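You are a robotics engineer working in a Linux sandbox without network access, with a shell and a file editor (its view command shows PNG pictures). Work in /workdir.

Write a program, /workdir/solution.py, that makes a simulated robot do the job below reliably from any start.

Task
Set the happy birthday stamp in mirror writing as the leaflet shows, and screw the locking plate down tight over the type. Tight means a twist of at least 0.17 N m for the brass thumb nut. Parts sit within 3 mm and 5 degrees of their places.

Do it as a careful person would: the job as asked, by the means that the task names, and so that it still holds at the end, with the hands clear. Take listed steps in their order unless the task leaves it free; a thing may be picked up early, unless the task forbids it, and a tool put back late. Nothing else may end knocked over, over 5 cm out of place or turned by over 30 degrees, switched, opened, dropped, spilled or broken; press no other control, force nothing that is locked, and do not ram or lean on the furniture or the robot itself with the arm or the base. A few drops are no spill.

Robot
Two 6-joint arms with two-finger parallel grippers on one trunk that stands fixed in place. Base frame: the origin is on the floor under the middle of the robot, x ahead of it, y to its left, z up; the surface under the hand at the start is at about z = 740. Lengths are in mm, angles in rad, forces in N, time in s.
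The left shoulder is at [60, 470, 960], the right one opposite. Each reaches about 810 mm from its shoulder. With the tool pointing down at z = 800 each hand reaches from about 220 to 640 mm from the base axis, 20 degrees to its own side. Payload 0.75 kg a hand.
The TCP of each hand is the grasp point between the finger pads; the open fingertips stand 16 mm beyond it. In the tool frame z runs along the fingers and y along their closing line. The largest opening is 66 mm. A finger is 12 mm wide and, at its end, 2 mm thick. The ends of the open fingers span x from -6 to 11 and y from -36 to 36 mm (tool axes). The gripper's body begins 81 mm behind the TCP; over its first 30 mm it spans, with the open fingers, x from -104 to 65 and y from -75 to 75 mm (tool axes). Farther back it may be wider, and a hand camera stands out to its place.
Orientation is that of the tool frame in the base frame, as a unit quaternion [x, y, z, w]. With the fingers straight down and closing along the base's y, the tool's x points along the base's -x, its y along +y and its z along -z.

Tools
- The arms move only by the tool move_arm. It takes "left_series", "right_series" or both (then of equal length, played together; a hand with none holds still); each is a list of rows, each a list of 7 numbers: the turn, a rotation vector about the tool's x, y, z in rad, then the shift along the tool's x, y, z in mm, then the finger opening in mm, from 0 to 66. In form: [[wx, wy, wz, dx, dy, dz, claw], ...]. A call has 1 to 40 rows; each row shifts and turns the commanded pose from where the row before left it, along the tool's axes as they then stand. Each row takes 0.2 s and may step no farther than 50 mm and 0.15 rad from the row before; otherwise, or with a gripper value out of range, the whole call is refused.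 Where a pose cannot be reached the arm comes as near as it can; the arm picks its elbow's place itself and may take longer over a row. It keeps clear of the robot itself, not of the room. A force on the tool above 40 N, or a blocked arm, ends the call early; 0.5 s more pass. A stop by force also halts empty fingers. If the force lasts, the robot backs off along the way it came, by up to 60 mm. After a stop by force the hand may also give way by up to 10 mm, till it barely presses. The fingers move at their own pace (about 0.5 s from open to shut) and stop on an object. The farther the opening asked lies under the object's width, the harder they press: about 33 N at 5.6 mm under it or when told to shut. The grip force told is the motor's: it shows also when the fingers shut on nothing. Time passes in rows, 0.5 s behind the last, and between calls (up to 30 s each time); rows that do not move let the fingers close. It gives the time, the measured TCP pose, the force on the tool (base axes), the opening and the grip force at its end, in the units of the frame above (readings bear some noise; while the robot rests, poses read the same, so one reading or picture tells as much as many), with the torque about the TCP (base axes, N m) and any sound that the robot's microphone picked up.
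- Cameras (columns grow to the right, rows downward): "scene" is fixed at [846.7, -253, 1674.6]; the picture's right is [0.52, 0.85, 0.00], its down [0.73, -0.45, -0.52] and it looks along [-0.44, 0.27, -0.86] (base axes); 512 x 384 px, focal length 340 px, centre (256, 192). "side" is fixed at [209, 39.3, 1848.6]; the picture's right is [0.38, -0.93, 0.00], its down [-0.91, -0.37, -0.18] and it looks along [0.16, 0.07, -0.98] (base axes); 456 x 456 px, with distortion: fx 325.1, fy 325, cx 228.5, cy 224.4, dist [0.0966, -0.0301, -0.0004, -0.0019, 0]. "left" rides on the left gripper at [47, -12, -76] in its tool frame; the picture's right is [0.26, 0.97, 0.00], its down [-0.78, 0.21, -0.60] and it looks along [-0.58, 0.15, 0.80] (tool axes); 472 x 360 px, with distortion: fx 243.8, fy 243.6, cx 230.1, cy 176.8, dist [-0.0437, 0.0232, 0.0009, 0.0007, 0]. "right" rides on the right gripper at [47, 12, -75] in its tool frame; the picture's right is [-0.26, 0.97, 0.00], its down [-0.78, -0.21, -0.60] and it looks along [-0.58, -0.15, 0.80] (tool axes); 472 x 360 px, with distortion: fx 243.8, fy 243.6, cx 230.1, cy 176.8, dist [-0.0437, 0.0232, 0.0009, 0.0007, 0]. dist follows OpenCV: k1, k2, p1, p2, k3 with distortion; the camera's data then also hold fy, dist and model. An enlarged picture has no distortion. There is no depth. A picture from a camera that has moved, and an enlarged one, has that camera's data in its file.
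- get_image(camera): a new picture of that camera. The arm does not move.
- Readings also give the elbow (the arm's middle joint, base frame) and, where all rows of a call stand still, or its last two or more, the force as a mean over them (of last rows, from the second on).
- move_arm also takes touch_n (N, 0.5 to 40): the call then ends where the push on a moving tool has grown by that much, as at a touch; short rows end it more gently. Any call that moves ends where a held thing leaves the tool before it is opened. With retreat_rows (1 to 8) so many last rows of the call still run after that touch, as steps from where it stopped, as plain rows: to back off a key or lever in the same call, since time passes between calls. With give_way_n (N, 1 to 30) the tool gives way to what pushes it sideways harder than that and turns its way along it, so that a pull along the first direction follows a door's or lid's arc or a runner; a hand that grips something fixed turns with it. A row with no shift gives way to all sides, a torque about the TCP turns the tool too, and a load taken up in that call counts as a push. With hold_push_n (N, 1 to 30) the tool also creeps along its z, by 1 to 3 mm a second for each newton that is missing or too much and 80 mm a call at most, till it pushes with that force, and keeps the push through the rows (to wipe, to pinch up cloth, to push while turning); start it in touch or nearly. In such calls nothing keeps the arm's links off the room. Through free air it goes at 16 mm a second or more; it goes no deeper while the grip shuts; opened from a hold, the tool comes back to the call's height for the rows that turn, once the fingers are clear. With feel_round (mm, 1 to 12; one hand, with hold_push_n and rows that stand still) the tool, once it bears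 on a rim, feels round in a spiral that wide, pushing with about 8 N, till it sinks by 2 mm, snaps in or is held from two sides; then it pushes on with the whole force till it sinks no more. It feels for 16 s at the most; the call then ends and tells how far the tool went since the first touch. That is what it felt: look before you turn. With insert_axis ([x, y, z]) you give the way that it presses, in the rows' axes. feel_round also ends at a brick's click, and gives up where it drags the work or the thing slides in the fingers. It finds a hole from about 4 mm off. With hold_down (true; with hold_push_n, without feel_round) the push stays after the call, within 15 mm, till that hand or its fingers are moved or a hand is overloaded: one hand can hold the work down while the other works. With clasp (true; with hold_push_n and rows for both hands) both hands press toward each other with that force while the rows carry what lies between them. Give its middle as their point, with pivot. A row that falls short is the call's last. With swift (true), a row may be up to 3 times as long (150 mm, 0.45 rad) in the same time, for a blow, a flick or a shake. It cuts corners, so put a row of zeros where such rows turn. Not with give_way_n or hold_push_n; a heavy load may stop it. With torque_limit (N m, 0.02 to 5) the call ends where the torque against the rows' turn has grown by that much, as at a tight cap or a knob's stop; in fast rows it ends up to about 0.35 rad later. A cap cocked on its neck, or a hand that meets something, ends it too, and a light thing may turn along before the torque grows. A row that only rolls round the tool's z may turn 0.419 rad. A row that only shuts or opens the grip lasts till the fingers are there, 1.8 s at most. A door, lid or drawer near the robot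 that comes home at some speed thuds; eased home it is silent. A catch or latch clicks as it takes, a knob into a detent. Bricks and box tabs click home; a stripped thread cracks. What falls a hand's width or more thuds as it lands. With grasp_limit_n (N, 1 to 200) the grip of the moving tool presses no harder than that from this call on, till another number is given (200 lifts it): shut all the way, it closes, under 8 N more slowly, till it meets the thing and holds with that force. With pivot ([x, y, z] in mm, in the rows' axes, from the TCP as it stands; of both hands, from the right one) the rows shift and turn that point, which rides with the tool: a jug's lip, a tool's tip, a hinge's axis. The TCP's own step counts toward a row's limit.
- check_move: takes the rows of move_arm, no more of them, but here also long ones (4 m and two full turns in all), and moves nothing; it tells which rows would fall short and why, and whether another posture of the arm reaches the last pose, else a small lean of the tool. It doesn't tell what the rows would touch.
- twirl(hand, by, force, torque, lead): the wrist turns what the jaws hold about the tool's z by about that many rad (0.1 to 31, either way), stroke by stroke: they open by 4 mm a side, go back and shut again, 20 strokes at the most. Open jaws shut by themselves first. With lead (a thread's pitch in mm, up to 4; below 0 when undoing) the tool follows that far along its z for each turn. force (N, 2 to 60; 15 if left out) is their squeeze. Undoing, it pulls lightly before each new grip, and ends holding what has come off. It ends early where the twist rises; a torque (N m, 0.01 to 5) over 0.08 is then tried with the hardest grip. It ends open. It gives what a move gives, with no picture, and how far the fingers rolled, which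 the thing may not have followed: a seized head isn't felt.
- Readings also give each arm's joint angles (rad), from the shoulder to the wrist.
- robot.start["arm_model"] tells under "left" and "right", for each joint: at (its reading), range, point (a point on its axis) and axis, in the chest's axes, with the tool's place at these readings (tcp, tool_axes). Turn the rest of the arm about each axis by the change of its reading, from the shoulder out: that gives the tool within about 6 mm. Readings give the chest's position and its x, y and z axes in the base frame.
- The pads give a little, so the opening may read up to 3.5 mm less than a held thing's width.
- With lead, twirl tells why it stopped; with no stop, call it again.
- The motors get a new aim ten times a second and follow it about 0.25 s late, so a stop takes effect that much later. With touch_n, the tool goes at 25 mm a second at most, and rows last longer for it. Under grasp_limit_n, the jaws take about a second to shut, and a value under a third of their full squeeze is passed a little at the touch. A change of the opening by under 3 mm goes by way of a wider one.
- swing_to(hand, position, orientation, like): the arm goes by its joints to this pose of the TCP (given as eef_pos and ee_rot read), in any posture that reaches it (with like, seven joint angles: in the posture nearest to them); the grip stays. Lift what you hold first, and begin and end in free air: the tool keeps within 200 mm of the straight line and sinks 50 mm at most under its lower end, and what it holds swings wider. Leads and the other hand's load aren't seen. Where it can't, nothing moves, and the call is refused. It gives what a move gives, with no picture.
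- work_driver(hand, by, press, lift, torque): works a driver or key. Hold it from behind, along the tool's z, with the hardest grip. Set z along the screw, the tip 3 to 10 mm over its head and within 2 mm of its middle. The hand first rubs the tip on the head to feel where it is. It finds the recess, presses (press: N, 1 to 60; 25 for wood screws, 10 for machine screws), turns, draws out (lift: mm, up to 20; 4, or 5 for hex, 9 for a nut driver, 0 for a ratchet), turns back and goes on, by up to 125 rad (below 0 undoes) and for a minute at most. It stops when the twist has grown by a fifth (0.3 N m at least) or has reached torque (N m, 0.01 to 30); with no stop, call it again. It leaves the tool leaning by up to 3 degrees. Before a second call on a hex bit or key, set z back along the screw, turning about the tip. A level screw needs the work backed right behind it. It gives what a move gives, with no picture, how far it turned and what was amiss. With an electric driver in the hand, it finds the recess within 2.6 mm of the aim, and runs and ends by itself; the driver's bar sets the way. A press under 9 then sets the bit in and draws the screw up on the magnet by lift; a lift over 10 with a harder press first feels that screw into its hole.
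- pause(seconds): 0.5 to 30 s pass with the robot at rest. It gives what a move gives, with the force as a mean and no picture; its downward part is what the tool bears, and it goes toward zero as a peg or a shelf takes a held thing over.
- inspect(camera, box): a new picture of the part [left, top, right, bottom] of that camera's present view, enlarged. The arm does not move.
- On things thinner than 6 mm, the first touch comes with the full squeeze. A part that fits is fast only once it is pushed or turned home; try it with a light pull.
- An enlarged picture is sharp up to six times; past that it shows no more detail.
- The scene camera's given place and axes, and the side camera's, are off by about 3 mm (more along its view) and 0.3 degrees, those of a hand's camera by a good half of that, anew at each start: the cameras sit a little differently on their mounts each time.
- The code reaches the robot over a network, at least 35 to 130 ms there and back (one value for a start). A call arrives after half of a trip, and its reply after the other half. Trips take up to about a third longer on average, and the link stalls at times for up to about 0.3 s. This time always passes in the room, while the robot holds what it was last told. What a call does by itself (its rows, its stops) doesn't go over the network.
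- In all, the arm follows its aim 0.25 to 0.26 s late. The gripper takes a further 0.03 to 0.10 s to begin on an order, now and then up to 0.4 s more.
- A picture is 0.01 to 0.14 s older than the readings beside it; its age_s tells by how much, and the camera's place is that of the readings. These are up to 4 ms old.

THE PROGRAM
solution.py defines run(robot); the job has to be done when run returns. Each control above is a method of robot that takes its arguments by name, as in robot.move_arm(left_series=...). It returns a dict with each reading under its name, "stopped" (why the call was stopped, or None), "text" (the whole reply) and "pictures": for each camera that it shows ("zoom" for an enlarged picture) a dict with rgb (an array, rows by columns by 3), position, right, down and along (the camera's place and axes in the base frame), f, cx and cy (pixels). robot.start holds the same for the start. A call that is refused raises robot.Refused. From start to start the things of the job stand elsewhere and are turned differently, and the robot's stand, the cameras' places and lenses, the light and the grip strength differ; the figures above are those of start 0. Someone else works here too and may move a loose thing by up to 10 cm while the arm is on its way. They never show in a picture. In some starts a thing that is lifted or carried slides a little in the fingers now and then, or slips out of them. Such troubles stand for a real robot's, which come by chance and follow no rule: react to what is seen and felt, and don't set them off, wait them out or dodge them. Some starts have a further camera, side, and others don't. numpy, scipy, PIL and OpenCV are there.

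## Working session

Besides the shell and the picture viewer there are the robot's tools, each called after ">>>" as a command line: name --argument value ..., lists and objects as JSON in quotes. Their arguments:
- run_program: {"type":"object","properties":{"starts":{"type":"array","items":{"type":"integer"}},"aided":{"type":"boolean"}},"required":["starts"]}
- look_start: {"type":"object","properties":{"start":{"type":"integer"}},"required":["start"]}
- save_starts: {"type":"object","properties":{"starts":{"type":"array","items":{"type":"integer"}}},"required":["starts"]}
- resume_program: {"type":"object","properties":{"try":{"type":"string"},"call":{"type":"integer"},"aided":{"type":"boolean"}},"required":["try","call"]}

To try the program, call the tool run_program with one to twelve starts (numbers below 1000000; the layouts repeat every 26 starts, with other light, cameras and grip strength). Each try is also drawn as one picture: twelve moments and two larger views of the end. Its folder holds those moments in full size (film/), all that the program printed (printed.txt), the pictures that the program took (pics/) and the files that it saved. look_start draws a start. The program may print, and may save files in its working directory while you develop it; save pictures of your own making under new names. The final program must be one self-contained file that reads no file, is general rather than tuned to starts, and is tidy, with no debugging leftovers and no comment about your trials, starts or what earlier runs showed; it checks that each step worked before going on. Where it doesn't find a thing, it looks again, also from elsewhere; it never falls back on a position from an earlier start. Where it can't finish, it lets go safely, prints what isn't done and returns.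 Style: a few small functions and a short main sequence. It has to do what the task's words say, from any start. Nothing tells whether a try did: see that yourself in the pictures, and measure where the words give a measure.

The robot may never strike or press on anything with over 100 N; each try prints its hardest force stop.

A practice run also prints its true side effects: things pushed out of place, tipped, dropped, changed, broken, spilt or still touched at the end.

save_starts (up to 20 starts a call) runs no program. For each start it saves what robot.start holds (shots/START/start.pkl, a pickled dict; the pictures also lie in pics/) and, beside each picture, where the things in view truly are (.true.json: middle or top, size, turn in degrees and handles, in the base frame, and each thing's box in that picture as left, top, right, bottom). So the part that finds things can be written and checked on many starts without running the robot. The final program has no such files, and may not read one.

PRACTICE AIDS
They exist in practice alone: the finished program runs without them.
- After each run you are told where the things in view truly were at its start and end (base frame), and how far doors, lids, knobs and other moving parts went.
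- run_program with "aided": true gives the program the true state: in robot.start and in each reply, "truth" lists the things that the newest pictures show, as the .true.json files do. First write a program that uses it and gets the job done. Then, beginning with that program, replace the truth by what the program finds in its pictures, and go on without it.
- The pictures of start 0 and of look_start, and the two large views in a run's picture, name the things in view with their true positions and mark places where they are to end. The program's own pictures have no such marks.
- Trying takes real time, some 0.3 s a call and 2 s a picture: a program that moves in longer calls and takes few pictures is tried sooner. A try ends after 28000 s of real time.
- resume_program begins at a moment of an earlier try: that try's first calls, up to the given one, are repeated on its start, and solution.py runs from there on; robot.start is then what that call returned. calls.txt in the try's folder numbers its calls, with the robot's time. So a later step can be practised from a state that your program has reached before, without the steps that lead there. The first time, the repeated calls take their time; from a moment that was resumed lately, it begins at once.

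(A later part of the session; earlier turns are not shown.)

```bash
cd /workdir; cat src/j_main.py main.py dbg.py
```

```text
# ---------------------------------------------------------------- the job

def get_bearings(bench):
    """Finds holder, plate, board and leaflet, and calibrates both arms."""
    robot, arms, middle = bench.robot, bench.arms, np.array([490.0, 20, BOARD])
    for arm in arms:
        arm.resync()
        arm.go_home()
    for _ in range(3):
        close, wide = fixed_views(robot, middle, 480), fixed_views(robot, middle + 130 * X, 900)
        holder = seek(arms, close, "holder", HOLDER, middle - 30 * X, np.arange(0, 360, 2.5), 160)
        plate = seek(arms, close, "plate", PLATE, middle + (95, 0, 8), np.arange(0, 180, 2.5), 160)
        board = level(seek(arms, wide, "board", WORK_BOARD, middle, np.arange(-12, 13), 140), BOARD)
        leaflet = seek(arms, wide, "leaflet", LEAFLET, apply(board, 200 * X), np.arange(-25, 26), 90, spin(-Y * rad(60)))
        bench.holder = calibrate(arms, level(holder, BOARD))
        if bench.holder is not None:
            error = shift(*(bench.holder - holder)[:2, 3], 0)
            bench.board, bench.battens, bench.leaflet = error @ board, error @ level(plate, BOARD + 8), error @ leaflet
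            bench.things, bench.lost = [Thing(PLATE, bench.battens, "plate")], bench.holder[:3, 3]
            say("cal", deg(bench.holder), STATE["resid"].std(0), len(STATE["resid"]))
            return
    raise GaveUp("the hands do not see the holder clearly")


def survey(bench):
    """Looks over the whole table for types and nuts."""
    for point in bench.tiles():
        bench.visit(point)
    bench.clear_doubts()
    say("survey", len(bench.things), *[f"{t.name}{t.middle().round().astype(int).tolist()}{np.degrees(np.arccos(t.pose[2, 2])):.0f}" for t in bench.things])


def find(bench, name, goal):
    """The loose part of that name, else a type that is still unread; but first whatever lies on the holder or is missing."""
    def candidates():
        return ([t for t in bench.things if t.shape is not PLATE and bench.ground(t.middle()) > BOARD]
                or [t for t in bench.things if t.name == name] or [t for t in bench.things if t.name is None and name in STROKES])

    if name == "plate" and not any(thing.shape is PLATE for thing in bench.things):
        bench.things.append(Thing(PLATE, bench.locate(PLATE, shift(*bench.lost), name), name))
    bench.look_round(lambda: bench.count() >= bench.known and candidates())
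    bench.known = bench.count()
    if not candidates():
        raise GaveUp(f"no {name} is to be seen")
    shoulder = min((arm.shoulder for arm in bench.arms), key=lambda shoulder: norm(shoulder - goal))
    return min(candidates(), key=lambda thing: norm(thing.middle() - shoulder))


def fetch(bench, name, goals):
    """Gets a part into a hand that can bring it to one of the goals (in the holder's frame). Gives that goal."""
    for _ in range(14):
        thing = find(bench, name, apply(bench.holder, goals[0][:3, 3]))
        bench.lost = thing.middle()
        move = pick(bench, thing, [bench.holder @ goal for goal in goals if thing.name == name])
        if move and move[1]:
            return inv(bench.holder) @ move[0]
        if move:
            put_down(bench, move[0])
    raise GaveUp(f"the {name} could not be taken")


def set_aside(bench):
    """Lifts the load off the holder and puts it down on a free place."""
    arm, load = bench.load
    arm.line(shift(0, 0, HOVER) @ arm.pose)
    upright = standing(load.shape, rot(Z * heading(arm.pose @ load.pose)), free_spots(bench, bench.relief())[0])
    put_down(bench, bench.origin if load.shape is PLATE else upright)


def sits(bench, view, part):
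    """Whether a picture shows a part in its place in the holder."""
    place = bench.holder @ part.pose
    score, seen = refit(part.shape, view, place, 3, (3, 3, 3, 0.03, 0.03, 0.03))
    sure, name, turned = read_glyph(view, seen) if part.shape is TYPE else (0, None, seen)
    offset = untwist(inv(place) @ (turned if sure > 0.62 else seen))
    say("SET", part.name, score, deg(inv(place) @ seen), sure, name)
    clear = name == part.name if sure > 0.62 else score > (0.5 if part.shape is PLATE else 0.35)
    return clear and norm(offset[:3]) < 3.3 and norm(offset[3:]) < 0.08


def is_seated(bench, arm, part):
    """Checks that a part which the hand has just let go of is in its place; looks from farther off if in doubt."""
    point = apply(bench.holder, part.middle())
    view = arm.look(point, 1.2)
    view.blocks = [(bench.holder @ part.pose, part.shape.boxes)]
    track_holder(bench, view, point)
    view.blocks = [(bench.holder, bench.stamp.boxes)]
    note("set", view, [(part.shape, bench.holder @ part.pose)])
    return sits(bench, view, part) or sits(bench, view_holder(bench, part.pose[0, 3]), part)


def mount(bench, name, goals, lower, seat):
    """Brings a part over one of its goals and `lower`s it there. True if it ends in its place, at the height `seat`."""
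    checkpoint(bench)
    goal = fetch(bench, name, goals)
    arm, load = bench.load
    if lower(bench, goal):
        part, bench.load = Thing(load.shape, shift(*goal[:2, 3], seat), name), None
        let_go(arm, 5.5)
        if is_seated(bench, arm, part):
            bench.place(bench.placed + [part])
            return True
    elif bench.load:
        set_aside(bench)
    return False


def turned(pose, count):
    return [pose @ spin(Z * 2 * np.pi * k / count) for k in range(count)]


def proofread(bench):
    """Strikes off the types that do not stand in their pockets. True if there are none."""
    doubtful = [part for part in bench.placed if part.shape is TYPE]
    for slant, x in itertools.product((0, 20), (-36, 36)):
        near = [part for part in doubtful if abs(part.pose[0, 3] - x) < 40]
        if near:
            view = view_holder(bench, x, slant)
            doubtful = [part for part in doubtful if part not in near or not sits(bench, view, part)]
    bench.place([part for part in bench.placed if part not in doubtful])
    bench.lost = apply(bench.holder, doubtful[0].middle()) if doubtful else bench.lost
    return not doubtful


def set_types(bench):
    """Fills the pockets in the leaflet's order, each step from the middle outward, until all types stand right."""
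    pockets = iter(POCKETS)
    order = [pair for step in LEAFLET_STEPS for pair in sorted(zip(step, pockets), key=lambda pair: abs(pair[1][0]))]
    for _ in range(40):
        empty = [(name, pocket) for name, pocket in order if all(norm(part.pose[:2, 3] - pocket) > 1 for part in bench.placed)]
        if empty:
            name, pocket = empty[0]
            seated = mount(bench, name, turned(shift(*pocket, FLOOR), 2 if name in SYMMETRIC else 1), insert, FLOOR)
            if not seated and bench.ground(bench.lost) > BOARD:
                proofread(bench)
        elif proofread(bench):
            return
    raise GaveUp("not all types stand in their pockets")


def studs(bench):
    """Each arm with the stud on its side."""
    return list(zip(bench.arms, sorted(STUDS, key=lambda x: apply(bench.holder, x * X)[1])))


def draw_near(bench):
    """Slides each end of the holder toward the robot until the hand on that side can stand upright over its stud."""
    for arm, x in studs(bench) * 3:
        span = (apply(bench.holder, x * X) - arm.shoulder)[:2]
        if norm(span) > 586:
            bench.park(arm)
            grip_stud(bench, arm, x, False)
            arm.line(shift(np.sqrt(578 ** 2 - span[1] ** 2) - span[0], 0, 0) @ arm.pose, pace=8)
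            pivot = bench.holder @ shift(-x, 0, 0)
            stud = apply(inv(pivot) @ arm.pose, 12 * Z)
            bench.holder = pivot @ spin(Z * np.arctan(stud[1] / stud[0])) @ shift(x, 0, 0)
            let_go(arm, 15)
            stud = apply(bench.holder, x * X)
            if not track_holder(bench, arm.look(stud, 1.1), stud, True, 6):
                relocate(bench)


def has_nut(bench, x):
    view = view_holder(bench, x)
    view.blocks, stud = [], bench.holder @ shift(x, 0, NUT_SEAT + 5)
    score, nut = refit(NUT, view, stud, 5, (3, 3, 5, 0.02, 0.02, 0.01))
    say("has nut", score, deg(inv(stud) @ nut))
    return score > 0.35 and norm((nut - stud)[:2, 3]) < 5


def screw_on(bench, x):
    """Gets a nut onto the stud at `x` and runs it down to the plate."""
    for attempt in range(6):
        draw_near(bench)
        checkpoint(bench)
        if attempt and has_nut(bench, x):
            arm = next(arm for arm, stud in studs(bench) if stud == x)
            bench.park(arm)
            grip_stud(bench, arm, x, True)
        elif start_nut(bench, fetch(bench, "nut", turned(shift(x, 0, STUD_TOP), 12))):
            arm, bench.load = bench.load[0], None
        else:
            if bench.load:
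                set_aside(bench)
            continue
        done = run_down(bench, arm, x)
        let_go(arm, 5.5)
        if done:
            return bench.place(bench.placed + [Thing(NUT, shift(x, 0, NUT_SEAT), "nut")])
    raise GaveUp("a nut would not go onto its stud")


def cover(bench):
    """Lays the plate over the types, which are checked again whenever it had to be put back."""
    for _ in range(5):
        draw_near(bench)
        if mount(bench, "plate", turned(shift(0, 0, PLATE_SEAT + 3.5), 2), lay_plate, PLATE_SEAT):
            return
        if any(thing.shape is PLATE and bench.ground(thing.middle()) <= BOARD for thing in bench.things):
            set_types(bench)
    raise GaveUp("the plate would not go over the types")


def lock(bench):
    """Tightens the nuts by turns, each while the other hand holds the other, until neither gives any more."""
    draw_near(bench)
    checkpoint(bench)
    for arm, x in studs(bench):
        grip_stud(bench, arm, x, True)
    before = False
    for arm in bench.arms * 5:
        firm = tighten(arm)
        spy_nuts(bench)
        if firm and before:
            probe(bench)
            return
        before = firm
    raise GaveUp("the nuts are not sure to be tight")


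def withdraw(bench):
    """Puts down what is held, opens the hands and takes them away from the work."""
    with contextlib.suppress(GaveUp):
        if bench.load:
            set_aside(bench)
    busy = [arm for arm in bench.arms if not arm.parked]
    for arm in busy:
        arm.grip(min(66, arm.gap + 18))
    for arm in busy:
        arm.line(backed(arm.pose))
    bench.park()
@dev
def run(robot):
    bench=thaw(RESUME[0],robot,RESUME[1]) if RESUME else Bench(robot)
    try:
        if not RESUME: get_bearings(bench); survey(bench)
        if not any(p.shape is PLATE for p in bench.placed):
            set_types(bench)
            cover(bench)
        for x in STUDS:
            if not any(p.shape is NUT and p.pose[0,3]==x for p in bench.placed): screw_on(bench,x)
        lock(bench)
        print("DONE")
    except GaveUp as why:
        say("GAVEUP",why); print("GAVEUP",why)
    withdraw(bench)


import pickle, time
np.set_printoptions(precision=2,suppress=True,linewidth=200)
def draw(view,items,s=1):
    im=cv2.resize((255*(view.rgb[...,::-1]/255.)**.75*(.6+.4*view.open[...,None])).astype("u1"),None,fx=s,fy=s,interpolation=cv2.INTER_CUBIC)
    for (shape,pose),col in zip(items,[(0,255,0),(255,0,255),(255,255,0)]*20):
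        if pose is None: continue
        for u in shape.seen(view,pose)[1]:
            if abs(u).max()<3000: cv2.circle(im,tuple(int(x) for x in np.round(((u+.5)*s-.5)*8)),7,col,-1,cv2.LINE_AA,3)
    return im
def deg(M):
    x=untwist(M); return np.r_[x[:3],np.degrees(x[3:])]
def lite(v): return dict(jpg=cv2.imencode('.jpg',v.rgb,[cv2.IMWRITE_JPEG_QUALITY,97])[1],f=v.focal,cx=v.centre[0],cy=v.centre[1],pose=v.pose,png=cv2.imencode('.png',v.open)[1],blocks=list(v.blocks))
def full(d):
    if 'jpg' in d: d=dict(d,rgb=cv2.imdecode(d['jpg'],1),open=cv2.imdecode(d['png'],0))
    v=View(d,d['pose']); v.open=d['open'].copy(); v.blocks=list(d.get('blocks',[])); return v
LOG=[]; STATE={}; TEXT=[]
SHAPES=dict(TYPE=TYPE,NUT=NUT,HOLDER=HOLDER,PLATE=PLATE,WORK_BOARD=WORK_BOARD,LEAFLET=LEAFLET); SNAME={v:k for k,v in SHAPES.items()}
def note(tag,view,items,*more):
    LOG.append((tag,lite(view),[(SNAME.get(s) or (s.points.astype('f4'),s.ways.astype('f2'),s.signed,s.boxes),p) for s,p in items],*more))
def say(*a):
    TEXT.append(f"[{len(LOG)} t{STATE.get('t',0):.0f} c{STATE.get('n',0)}] "+" ".join(f"{x:.2f}" if isinstance(x,(float,np.floating)) else str(x) for x in a))
class Spy:
    def __init__(s,r): s.r=r; s.start=r.start; s.Refused=r.Refused
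    def __getattr__(s,n):
        def f(**k):
            STATE['n']=STATE.get('n',0)+1; x=getattr(s.r,n)(**k); STATE['t']=x.get('t',STATE.get('t',0)); STATE['last']=x
            odd=[l for l in x['text'].split('\n') if l.split(':')[0] not in x and 'icture' not in l and 'pics' not in l]
            if odd: say('TEXT',n,' | '.join(odd)[:400])
            return x
        return f
POINTS={}
def checkpoint(b):
    th=lambda T:[dict(vars(t),shape=SNAME[t.shape]) for t in T]
    d=dict(vars(b),robot=None,stamp=None,arms=[dict(vars(a),robot=None,lens=dict(a.lens,rgb=a.lens['rgb'].shape)) for a in b.arms],things=th(b.things),placed=th(b.placed),load=b.load and (b.arms.index(b.load[0]),th(b.load[1:])))
    POINTS[STATE['n']]=pickle.dumps(d); say("CHECKPOINT",STATE['n'])
def thaw(blob,robot,n):
    d=pickle.loads(blob); STATE['n']=n
    def obj(c,x): o=c.__new__(c); vars(o).update(x); return o
    th=lambda T:[obj(Thing,dict(t,shape=SHAPES[t['shape']])) for t in T]
    b=obj(Bench,dict(d,robot=robot,things=th(d['things']),placed=th(d['placed']),arms=[obj(Arm,dict(a,robot=robot,lens=dict(a['lens'],rgb=np.zeros(a['lens']['rgb'],'u1')))) for a in d['arms']]))
    b.stamp=stamp_with([p for p in b.placed if p.shape is not NUT]); b.lost=d.get("lost",b.holder[:3,3]); b.known=d.get("known",0); b.doubts=d.get("doubts",[])
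    if b.load: b.load=(b.arms[b.load[0]],th(b.load[1])[0])
    return b
def dev(f):
    def run(robot):
        import traceback
        try: f(Spy(robot))
        except Exception: TEXT.append(traceback.format_exc()); print(TEXT[-1][-260:])
        open('log.txt','w').write("\n".join(TEXT)+"\n"); pickle.dump(LOG,open('data.pkl','wb')); pickle.dump(POINTS,open('points.pkl','wb')); print("cpu",round(time.process_time()),"t",STATE.get('t'))
    return run
def shp(n):
    if isinstance(n,str): return SHAPES[n]
    o=Shape.__new__(Shape); o.outline=np.zeros(0,int); o.points,o.ways,o.signed,o.boxes=n[0].astype(float),n[1].astype(float),n[2],n[3]; o.corners=np.concatenate([corners_of(b) for b in o.boxes]); o.middle=(o.corners.min(0)+o.corners.max(0))/2; return o
def spy_nuts(bench):
    for arm,x in studs(bench):
        stud=bench.holder@shift(x,0,24); view=arm.look(stud[:3,3],1.2)
        score,nut=refit(NUT,view,stud,9,(3,3,3,0.02,0.02,0.01)); view.cover(NUT,nut,1); old=bench.holder
        track_holder(bench,view,stud[:3,3],turn=4.5); H=bench.holder; bench.holder=old
        sp,P=fit(PLATE,view,H@shift(0,0,19),(1,1,2,.02,.02,.01),(3,2,2))
        note("spy",view,[(NUT,nut),(PLATE,P)])
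        say("  spy",arm.name,score,deg(inv(H)@nut)[:3],"plate end",sp,apply(inv(H)@P,(x,0,0))[2],"tip",apply(inv(nut)@arm.pose,16*Z))
def probe(bench):
    for arm in bench.arms:
        a=arm.rolled(); T=[]
        for k in range(1,15):
            arm.roll(a-0.04*k,0.06,0); T.append(round(arm.torque*100))
        U=[]
        for k in range(13,-3,-1):
            arm.roll(a-0.04*k,0.06,0); U.append(round(arm.torque*100))
        say("  probe",arm.name,"back",T,"forth",U)
        arm.roll(a,0.4,36); arm.grip(0); tighten(arm)
```

```bash
cd /workdir; cat src/g_world.py src/h_plan.py src/f_find.py
```

```text
# ---------------------------------------------------------------- what lies where

class Thing:
    def __init__(self, shape, pose, name=None):
        self.shape, self.pose, self.name, self.score = shape, pose, name, 0

    def middle(self):
        return apply(self.pose, self.shape.middle)

    def corners(self):
        return apply(self.pose, self.shape.corners)


class Relief:
    """The height of what stands on the table, on a 1 mm grid: as it is, and widened by 2, 6 and 20 mm."""

    def __init__(self, solids):
        height = np.full((1600, 1100), TABLE, "i2")
        for corners in sorted(solids, key=lambda corners: corners[:, 2].max()):
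            hull = cv2.convexHull(np.round((corners[:, :2] + [0, 800]) * 8).astype("i4"))
            cv2.fillConvexPoly(height, hull, round(corners[:, 2].max()), shift=3)
        self.maps = [cv2.dilate(height, np.ones((2 * margin + 1,) * 2)) for margin in (0, 2, 5, 20)]

    def depth(self, points, margin):
        """How deep the deepest of the points is in it."""
        column, row = np.moveaxis(np.clip(points[..., :2] + [0.5, 800.5], 0, [1099, 1599]).astype(int), -1, 0)
        return (self.maps[margin][row, column] - points[..., 2]).max(-1)


class Bench:
    """All that is known of the work: loose `things`, parts `placed` in the holder, and `doubts`, where something may lie."""

    def __init__(self, robot):
        self.robot, self.arms = robot, [Arm(robot, name) for name in ("right", "left")]
        self.things, self.placed, self.doubts, self.load, self.stamp, self.known = [], [], [], None, HOLDER, 0
        self.holder = self.board = self.leaflet = self.battens = self.lost = self.origin = None

    def place(self, parts):
        self.placed, self.stamp = parts, stamp_with([part for part in parts if part.shape is not NUT])

    def count(self):
        """How many of the types and nuts are accounted for."""
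        return min(sum(thing.shape is not PLATE for thing in self.things + self.placed), len(POCKETS) + len(STUDS))

    def ground(self, point):
        if (abs(apply(inv(self.holder), point)[:2]) < (127, 34)).all():
            return BOARD + (NUT_SEAT if any(part.shape is PLATE for part in self.placed) else RIM)
        return BOARD if (abs(apply(inv(self.board), point)[:2]) < (160, 340)).all() else TABLE

    def relief(self, without=None):
        solids = [corners_of([(0, -700, 0), (190, 700, 850)]), apply(self.board, WORK_BOARD.corners)]
        solids += [apply(self.leaflet, corners_of([(x, -215, 0), (x + 9, 215, 0)])) for x in range(0, 297, 9)]
        solids += [apply(self.battens, corners_of([(x - 6, -44, -8), (x + 6, 44, 0)])) for x in (-90, 90)]
        for thing in [Thing(self.stamp, self.holder)] + [t for t in self.things if t is not without]:
            solids += list(thing.corners().reshape(-1, 8, 3))
        return Relief(solids)

    def park(self, but=None):
        for arm in self.arms:
            if arm is not but and not arm.parked:
                self.fly(arm, arm.home())
                arm.parked = True

    def travel(self, arm, pose, claw=None):
        """Takes a hand to a pose in free air; the other arm goes home first."""
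        self.park(arm)
        return self.fly(arm, pose, claw)

    def fly(self, arm, pose, claw=None):
        """Moves an arm by its joints, lifted over all that is in the way."""
        relief, points, clearance = self.relief(), hand_points(np.array([22.0]), 22)[0], 18
        if self.load and self.load[0] is arm:
            shape = self.load[1].shape
            points = np.r_[points, apply(self.load[1].pose, np.r_[shape.points, shape.corners])]
            clearance = 35 if shape is PLATE else clearance
        end = arm.solutions(pose[None])[0][0]
        path = np.linspace(arm.joints, end, 2 + int(abs(end - arm.joints).max() / 0.08))
        for joints in path:
            for _ in range(4):
                hand = apply(arm.chain(joints + arm.offset)[0], points)
                lack = max(relief.depth(hand, 3) + clearance, BOARD + 45 - hand[:, 2].min())
                joints[1] -= max(lack, 0) / norm(hand[0, :2] - arm.shoulder[:2])
        return arm.follow([*path, end], claw)

    def look_at(self, arm, point, zoom):
        """A hand's picture, in which the holder and what is in it block the sight."""
        view = arm.look(point, zoom)
        view.blocks = [(self.holder, self.stamp.boxes)]
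        return view

    def update(self, thing, view, score, pose):
        score += view.focal / norm(pose[:3, 3] - view.pose[:3, 3]) / 10
        if thing.shape is TYPE:
            sure, name, turned = read_glyph(view, pose)
            if sure > 0.62 and abs(turned[:3, 0] @ pose[:3, 0]) > 0.5:
                thing.name, thing.pose, thing.score = name, turned, score
                return
            if thing.name and pose[:3, 0] @ thing.pose[:3, 0] < 0:
                pose = pose @ spin(Z * np.pi)
        if score > thing.score:
            thing.pose, thing.score = pose, score

    def enter(self, view, pixel, witness=None):
        """Enters the type or nut near a pixel, if there is one, and masks it. An unclear one needs a `witness` picture."""
        point = view.on_level(pixel, BOARD + 10)
        sight = view.pose[:3, 3] - point
        if apply(inv(self.board), point)[0] < -215 or sight[2] < 0.45 * norm(sight) or not view.clear(pixel[None])[0]:
            return False
        found = [(score, pose, shape) for score, pose, shape in identify(view, pixel, self.ground(point))[:6] if score > 0.25]
        if witness:
            found = [(*cross_check(shape, pose, view, witness, self.ground), shape) for _, pose, shape in found]
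            say("  witness", *[f"{s:.2f} {'N' if h is NUT else 'T'}{np.degrees(np.arccos(p[2, 2])):.0f}" for s, p, h in found if s], point.round())
        if best(found)[0] < 0.3:
            return False
        score, pose, shape = best(found)
        middle = apply(pose, shape.middle)
        if any(norm(middle - apply(self.holder, part.middle())) < 12 for part in self.placed):
            return False
        clear = score > 0.42 and self.ground(middle) <= BOARD or shape is TYPE and read_glyph(view, pose)[0] > 0.62
        if witness or clear and not leans(pose):
            near = [t for t in self.things if t.shape is shape and norm((t.middle() - middle)[:2]) < 13]
            if not near:
                near = [Thing(shape, pose, "nut" if shape is NUT else None)]
                self.things += near
            self.update(near[0], view, score, pose)
        else:
            self.doubts.append(middle)
        view.cover(shape, pose, 1.2)
        return True

    def observe(self, view):
        """Enters the types and nuts that a picture shows beside the large things."""
        scale, tried = view.focal / norm(view.on_level(view.size / 2, BOARD) - view.pose[:3, 3]), []
        for _ in range(2):
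            clear = view.open.copy()
            for shape, pose in [(self.stamp, self.holder), (LEAFLET, self.leaflet @ shift(12, 0, 0)), (PLATE, self.battens)]:
                view.hide(apply(pose, shape.corners * [1.03, 1.1 if shape is not LEAFLET else 1, 1]))
            spots = [spot for spot in view.spots(min(scale, 3))[:12] if all(norm(spot - other) > 3 * scale for other in tried)]
            view.open, tried = clear, tried + spots
            if not sum(self.enter(view, spot) for spot in spots):
                break
        note("observe", view, [(t.shape, t.pose) for t in self.things])

    def view_from_above(self, point, distance, zoom, yaw=0.0, slant=0, aside=0):
        """A picture of a place by the nearer hand, or None if neither gets there."""
        for arm in sorted(self.arms, key=lambda arm: norm(arm.shoulder - point)):
            pose = arm.vantage(point - rot(Z * yaw) @ Y * aside * arm.side, distance, yaw, slant)
            if pose is not None:
                self.travel(arm, pose, None if self.load else 66)
                return self.look_at(arm, point, zoom)
        return None

    def visit(self, point, yaw=0.0):
        view = self.view_from_above(point, 300, 2.4, yaw)
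        if view:
            self.observe(view)

    def examine(self, points, yaw=0.0):
        """Looks from two sides for what lies at some places near each other."""
        views = [self.view_from_above(np.mean(points, 0), 230, 2.2, yaw, 0, aside) for aside in (0, 105)]
        if all(views):
            for view, part in itertools.product(views, self.placed):
                if part.shape is not PLATE:
                    view.cover(part.shape, self.holder @ part.pose, 1.2)
            for point in points:
                self.enter(views[0], views[0].project(point), views[1])
            for view in views:
                note("examine", view, [(t.shape, t.pose) for t in self.things])

    def comb(self, pose, height):
        """Looks for a part that lies on or against the holder or the plate."""
        for x in (-64, 64):
            places = itertools.product(range(x - 56, x + 57, 28), (-42, -14, 14, 42), [height])
            self.examine(apply(pose, list(places)), heading(pose) % np.pi - np.pi / 2)

    def clear_doubts(self):
        examined = []
        while self.doubts:
            point = self.doubts.pop()
            if all(norm((point - other)[:2]) > 18 for other in examined + [thing.middle() for thing in self.things]):
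                examined.append(point)
                say("doubt", point.round())
                self.examine([point])

    def look_round(self, done):
        """Looks at more and more places, from where a part was last seen outward, until `done()`."""
        lost = np.r_[self.lost[:2], BOARD + 15]
        tiles = sorted(self.tiles(), key=lambda tile: norm(tile - lost))
        looks = [(self.visit, point) for point in [lost] + tiles]
        looks.insert(1 if self.ground(lost) > BOARD else 6, (self.comb, self.holder, RIM + 5))
        looks.insert(8, (self.comb, self.battens, 10))
        for look, *place in looks + [(self.visit, tile + (45, 60, 0), 1.2) for tile in tiles]:
            self.clear_doubts()
            if done():
                return
            say("look round", look.__name__)
            look(*place)

    def locate(self, shape, guess, name):
        """Looks from several sides for the holder or the plate, which is no longer where it was."""
        for yaw, span in ((0, 40), (1.2, 180), (-1.2, 180)):
            view = self.view_from_above(np.r_[guess[:2, 3], BOARD + 15], 320, 1.2, yaw)
            if view:
                view.blocks, heights = (view.blocks, (8, 0, PLATE_SEAT, 44)) if shape is PLATE else ([], (0,))
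                yaws = np.degrees(heading(guess)) + np.arange(-span, span, 2.5)
                score, seen = best(anywhere(shape, view, np.r_[guess[:2, 3], BOARD + up], yaws, 130) for up in heights)
                note("locate", view, [(shape, seen)], score)
                say("locate", name, score, deg(seen))
                if score > 0.4:
                    return fit(shape, view, seen, (6, 6, 6, 0.05, 0.05, 0.05))[1]
        raise GaveUp(f"the {name} is not to be seen")

    def tiles(self):
        """Places that cover the table, in an order that is quick to go through."""
        return [apply(self.board, (x, side * y, 15)) for side in (-1, 1) for i, y in enumerate((410, 245, 80))
                for x in (-145, -25, 95, 215)[::(-1) ** i]]


# ---------------------------------------------------------------- grasps and plans

HOVER, PLATE_HOVER = 42, 64
FINGER_POINTS = np.array([(x, side, side * k, 16 - up, 2 + 0.29 * min(up, 64)) for up in np.r_[0:30:2.5, 30:96:8]
                          for x in np.linspace(-4 - 0.16 * up, 7.5 + 0.27 * up, 4) for side in (1, -1) for k in (0, 0.5, 1)])
BODY_POINTS = np.array([(x, y, z) for x in np.linspace(-104, 65, 14) for y in np.linspace(-75, 75, 13) for z in (-77, -125)
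                        if z > -100 or abs(y) == 75 or x in (-104, 65)])


def opening(width, play):
    return np.minimum(width + 2 * np.minimum(play, width + 1), 66)


def hand_points(widths, play):
    """Points on the hand, for each width, while the fingers open from it by `play` a side."""
    x, side, share, z, thick = FINGER_POINTS.T
    y = side * (widths[:, None] / 2 - 0.6) + share * ((opening(widths, play) - widths)[:, None] / 2 + 0.3 + thick)
    fingers = np.stack(np.broadcast_arrays(x, y, z), -1)
    return np.concatenate([fingers, np.broadcast_to(BODY_POINTS, (len(widths), *BODY_POINTS.shape))], 1)


class Grasps:
    """Ways to hold a thing: the tool's pose on it, its width there, a cost, and a further cost for fitting it so."""

    def __init__(self, entries):
        point, closing, approach, depth, along, self.widths, self.costs, self.final = map(np.array, zip(*entries))
        self.poses = np.array([frame(np.c_[np.cross(c, a), c, a], p) @ shift(-x, 0, d - 16)
                               for p, c, a, d, x in zip(point, closing, approach, depth, along)])


def leaning(closing, degrees):
    return rot(closing * rad(degrees)) @ -Z


def tip_depth(reach, degrees):
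    """How far the tips go past a point if their lower corner is to be `reach` below it."""
    return (reach - 5.75 * abs(np.sin(rad(degrees)))) / abs(np.cos(rad(degrees)))


GRASPS = {
    TYPE: Grasps([(23 * Z, c, leaning(c, a), depth, 2.2 + x, 14 + abs(c[1]), (8 - depth) / 4 + abs(x) / 10,
                   (a / 20) ** 2 + max(0, a - 5) / 2 if c[1] and abs(a) <= 40 and depth > 4 else np.inf)
                  for c in (X, -X, Y, -Y) for a in range(-170, 181, 10) if c[0] or abs(a) <= 130 for depth in (8, 5, 2)
                  for x in ((0, -2, 2) if c[1] and abs(a) <= 30 else (0,))]
                 + [(16.6 * Z, c, rot(Z * rad(a)) @ X, depth, 2.2, 33.3, 4 - depth / 4, np.inf)
                    for c in (Z, -Z) for a in range(0, 360, 15) for depth in (5, 2)]),
    NUT: Grasps([(9 * Z, c, leaning(c, a), np.clip(tip_depth(6.5 if abs(a) < 90 else 3.5, a), 1, 7), 0.0, 24.4, 0,
                  (a / 4) ** 2 if abs(a) <= 20 else np.inf)
                 for c in np.array(circle(1, 0, n=24)) for a in np.outer((1, -1), (0, 10, 20, 30, 42, 55, 80, 125, 140, 170)).flat]),
    PLATE: Grasps([((x, 0, 2), c, leaning(c, a), tip_depth(6.3, a), 1.7, 58, 0, (x / 6) ** 2)
                   for c in (Y, -Y) for a in range(-50, 51, 5) for x in range(-30, 31, 10)]
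                  + [((x, y, 2), roll @ c, roll @ leaning(c, a), tip_depth(5.5, a), 1.7, 5.3, 2, np.inf)
                     for y in (27, -27) for roll in (rot(-X * np.sign(y) * rad(r)) for r in (12, 18, 24))
                     for c in (Y, -Y) for a in range(-30, 31, 10) for x in (0, 30, -30, 55, -55)])}

SIDEWAYS = {TYPE: [rot(rad(tilt)) for tilt in (90 * Y, -90 * Y, 98 * X, -98 * X)], NUT: [rot(90 * rad(way)) for way in circle(1, 0, n=12)]}


def backed(tool):
    """The pose from which a tool comes in along its fingers."""
    return tool @ shift(0, 0, HOVER / tool[2, 2])


def strain(bench, relief, tools, widths, play):
    """For each arm, the cost of bringing the hand to each of the poses and opening it there: reach, lean and clearance."""
    tilt, roll = np.arccos(np.clip(-tools[:, 2, 2], -1, 1)), np.arcsin(np.clip(tools[:, 2, 1], -1, 1))
    room = np.array([np.minimum(*(arm.solutions(shift(0, 0, up) @ tools)[1] for up in (0, HOVER))) for arm in bench.arms])
    costs = np.where((room > 2) & (tilt < 1.1) & (abs(roll) < 0.45), np.maximum(25 - room, 0) ** 2 / 150, np.inf)
    k = np.flatnonzero(np.isfinite(costs).any(0))
    points = hand_points(widths[k], play) @ tools[k, :3, :3].transpose(0, 2, 1) + tools[k, None, :3, 3]
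    hit, close, near = (relief.depth(points, margin) for margin in range(3))
    costs[:, k] += 30 * np.clip(hit, 0, 4) + 2 * np.clip(close + 1, 0, 1.5) + 0.4 * np.clip(near + 2.5, 0, 2.5)
    costs[:, k[relief.depth(points[:, len(FINGER_POINTS):], 2) > 0]] = np.inf
    return costs + (tilt / 0.5) ** 2 + (roll / 0.15) ** 2


def rate(bench, relief, shape, pose, play, slack=0):
    """The cost of each grasp, for each arm, on a thing at a pose, and the tool's poses; `slack` turns these by some degrees."""
    grasps = GRASPS[shape]
    tools = pose @ grasps.poses
    tips, turn = tools[:, :3, 3] + 12 * tools[:, :3, 2], spin(Z * rad(slack))
    tools = turn @ tools
    tools[:, :3, 3] += tips - apply(turn, tips)
    return strain(bench, relief, tools, grasps.widths, play) + grasps.costs + (slack / 8) ** 2, tools


def standing(shape, turn, point):
    """A thing's pose with its middle over a point and its lowest corner at that point's height."""
    return frame(turn, point - Z * ((shape.corners - shape.middle) @ turn[2]).min()) @ shift(*-shape.middle)


def free_spots(bench, relief):
    """Free places on the board: the best for both arms, and for each of them."""
    grid = apply(bench.board, [(x, y, 0) for x in range(-130, 131, 10) for y in range(-310, 311, 10)])
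    ring = np.array(circle(14, 0) + circle(26, 10))
    grid = grid[relief.depth(grid[:, None] + ring * [0.3, 0.3, 0], 3) < 1]
    crowd = 25 * (relief.depth(grid[:, None] + ring * [1, 1, 0] + 12 * Z, 3) > 0)
    spans = np.array([norm(grid[:, :2] - arm.shoulder[:2], axis=1) for arm in bench.arms])
    spots = []
    for cost in (spans.max(0), spans.max(0), *np.maximum(spans, 440)):
        taken = sum(1000 * (norm(grid - spot, axis=1) < 45) for spot in spots)
        spots.append(grid[np.argmin(cost + crowd + taken + spans.max(0) / 20)])
    return spots


def plan(bench, thing, goals):
    """The next move that brings a thing toward one of the goals, or upright if there is none.

    Gives cost, arm, the tool's pose for taking it, the grasp's number, where to put it, and whether that is a goal.
    """
    relief, shape = bench.relief(thing), thing.shape
    lowest = min(thing.corners(), key=lambda corner: corner[2])
    drop = bench.ground(lowest) - lowest[2] if shape is not PLATE else 0
    drop *= abs(drop) < 12
    ways = [rate(bench, relief, shape, shift(0, 0, drop) @ thing.pose, 10, slack) for slack in (0, 12, -12, 24, -24)[:1 if shape is PLATE else 5]]
    here = np.min([costs for costs, _ in ways], 0)
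    stops = [(goal, rate(bench, relief, shape, goal, 5.5)[0] + GRASPS[shape].final, 0) for goal in goals]

    def cheapest(costs, stops):
        return min(((costs + there).min() + rest, i) for i, (_, there, rest) in enumerate(stops)) if stops else (0, 0)

    def waypoints():
        if shape is PLATE:
            poses = [bench.battens @ shift(x, y, 0) @ spin(Z * yaw) for x, y, yaw in
                     itertools.product((-15, 0, 15), (-17, 0, 17), (-0.33, -0.22, -0.11, 0, 0.11, 0.22, 0.33))]
            yield [pose for pose in poses if relief.depth(apply(pose, PLATE.points), 2) < 2], 13
            return
        sideways = max(SIDEWAYS[shape], key=lambda flat: flat[2] @ thing.pose[2, :3])
        for turn, enough in (np.eye(3), 16), (sideways, 60), (rot(X * np.pi), 200):
            yield [standing(shape, rot(Z * yaw) @ turn, spot) for spot in free_spots(bench, relief)
                   for yaw in rad(np.arange(0, 360, 30))], enough

    for poses, enough in waypoints():
        if stops and cheapest(here, stops)[0] < enough:
            break
        ratings = [rate(bench, relief, shape, pose, 8)[0] for pose in poses]
        stops += [(pose, costs, 8 + cheapest(costs, stops)[0]) for pose, costs in zip(poses, ratings)]
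    cost, i = cheapest(here, stops)
    arm, k = np.unravel_index(np.argmin(here + stops[i][1]), here.shape)
    tools = min(ways, key=lambda way: way[0][arm, k])[1]
    return cost, bench.arms[arm], shift(0, 0, -drop) @ tools[k], k, stops[i][0], i < len(goals)


def resting_place(bench, wanted):
    """Where to set the load down as it really sits in the fingers: the pose to bring it to, and the one it will settle in."""
    arm, load = bench.load
    relief, shape, hinge = bench.relief(), load.shape, load.pose[1, :3]
    places = [(0, wanted[:3, :3], apply(wanted, shape.middle) * [1, 1, 0] + BOARD * Z)]
    turns = [(4, wanted[:3, :3])] + [(40, turn) for turn in SIDEWAYS[shape]]
    places += [(cost, rot(Z * yaw) @ turn, spot) for spot in free_spots(bench, relief) for cost, turn in turns
               for yaw in rad(np.arange(0, 360, 30))]
    costs, poses, settled = zip(*[(cost + abs(lean) / 2, standing(shape, turn @ rot(hinge * rad(lean)), spot), standing(shape, turn, spot))
                                  for cost, turn, spot in places for lean in (0, 7, -7, 14, -14)])
    costs += strain(bench, relief, np.array(poses) @ inv(load.pose), np.full(len(poses), arm.gap + 1), 8)[bench.arms.index(arm)]
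    say("  rest", np.argmin(costs), costs.min())
    return poses[np.argmin(costs)], settled[np.argmin(costs)]


# ---------------------------------------------------------------- finding and reading the small parts

def turns(tilts, span, step):
    return [rot(Z * yaw) @ rot(rad(tilt)) for tilt in tilts for yaw in rad(np.arange(0, span, step))]


ATTITUDES = [  # the likeliest first: shape, orientations, how firmly these are known
    (TYPE, turns([0 * X], 180, 10), 0.02), (NUT, turns([0 * X, 180 * X], 1, 1), 0.02), (TYPE, turns([90 * Y, 98 * X], 360, 10), 0.02),
    (NUT, turns([90 * X], 360, 10), 0.02), (NUT, turns([k * X for k in (25, 50, 70, 120, 150)], 360, 20), 0.2),
    (TYPE, turns([k * axis for k in (25, 50, 72) for axis in (X, Y)], 360, 12), 0.2),
    (TYPE, turns([k * axis for k in (115, 135, 157) for axis in (X, Y)], 360, 12) + turns([180 * X], 180, 10), 0.2)]


def sharpened(image):
    return cv2.GaussianBlur(image, (0, 0), 1) - 0.8 * cv2.GaussianBlur(image, (0, 0), 7)


def glyph_image(name):
    image = np.zeros((201, 201), "u1")
    cv2.polylines(image, [np.round(np.array(line) * 15 + 100).astype("i4") for line in STROKES[name]], False, 255, 23)
    return sharpened(cv2.resize(image, (67, 67), interpolation=cv2.INTER_AREA).astype("f4"))[4:-4, 4:-4]


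GLYPHS = {name: glyph_image(name) for name in STROKES}


def read_glyph(view, pose, names=STROKES):
    """How surely a type's face is read (0 to 1), its name, and its pose turned so that the glyph is upright."""
    steps, sight = np.arange(-34, 35) / 5.06, apply(inv(pose), view.pose[:3, 3]) - 33 * Z
    pixels = view.project(apply(pose, np.dstack([*np.meshgrid(steps, steps), np.full((69, 69), 32.5)])))
    if sight[2] < 0.35 * norm(sight) or view.clear(pixels.reshape(-1, 2)).mean() < 0.9:
        return 0, None, pose
    face, found = np.log(sample(view.rgb, pixels) + np.float32(10)), []
    for name in names:
        ink = sharpened(face @ np.float32(INKS.get(name, (-0.3, -0.3, -0.3))))
        found += [(cv2.matchTemplate(np.rot90(ink, k).copy(), GLYPHS[name], cv2.TM_CCOEFF_NORMED).max(), name, k)
                  for k in range(2 if name in SYMMETRIC else 4)]
    score, name, k = max(found)
    return score, name, pose @ spin(Z * k * np.pi / 2)


def leans(pose):
    return 0.2 < abs(pose[2, 2]) < 0.98


def likeness(shape, view, pose):
    """How surely a picture shows a type or nut at a pose. A face that can be read counts as much as clear edges."""
    score = support(shape, view, pose)
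    if shape is TYPE and score > 0.15 and read_glyph(view, pose)[0] > 0.62:
        return max(score, 0.4 + score / 2)
    return score + 0.05 * (shape is NUT and pose[2, 2] < -0.9)


def identify(view, pixel, ground):
    """What may lie near a pixel, the best first: fit, pose and shape."""
    found, scale = [], view.focal / apply(inv(view.pose), view.on_level(pixel, ground))[2]
    for shape, orientations, firm in ATTITUDES:
        heights = [ground - ((shape.corners - shape.middle) @ turn[2]).min() for turn in orientations]
        poses = [frame(turn, view.on_level(pixel, height)) @ shift(*-shape.middle) for turn, height in zip(orientations, heights)]
        for pose in search(shape, view, poses, 8 * round(18 * scale / 8), max(3, round(scale * 1.2)), 3):
            pose = fit(shape, view, pose, (8, 8, 6, firm, firm, 0.2))[1]
            found.append((likeness(shape, view, pose) - firm / 4, pose, shape))
        if best(found)[0] > 0.52 and firm < 0.1:
            break
    return sorted(found, key=lambda f: -f[0])


def cross_check(shape, pose, view, witness, ground):
    """Shifts a thing along its line of sight, but not into the `ground`, till a second picture agrees. Gives fit and pose."""
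    ray = view.pose[:3, 3] - pose[:3, 3]
    poses = [shift(*ray / ray[2] * up) @ pose for up in range(-24, 41, 2)]
    poses = [pose for pose in poses if all(corner[2] > ground(corner) - 7 for corner in apply(pose, shape.corners))]
    found = []
    for pose in search(shape, witness, poses, 6, 3, 2):
        for picture in (witness, view, witness):
            pose = fit(shape, picture, pose, (1.5, 1.5, 1.5, 0.06, 0.06, 0.06), (4, 3, 2))[1]
        pose = fit(shape, view, pose, (1, 1, 1, 0.02, 0.02, 0.02), (3, 2))[1]
        scores = [likeness(shape, p, fit(shape, p, pose, (1, 1, 1, 0.01, 0.01, 0.01), (3, 2))[1]) for p in (view, witness)]
        found.append(((min(scores) + np.mean(scores)) / 2, pose))
    return best(found)
```

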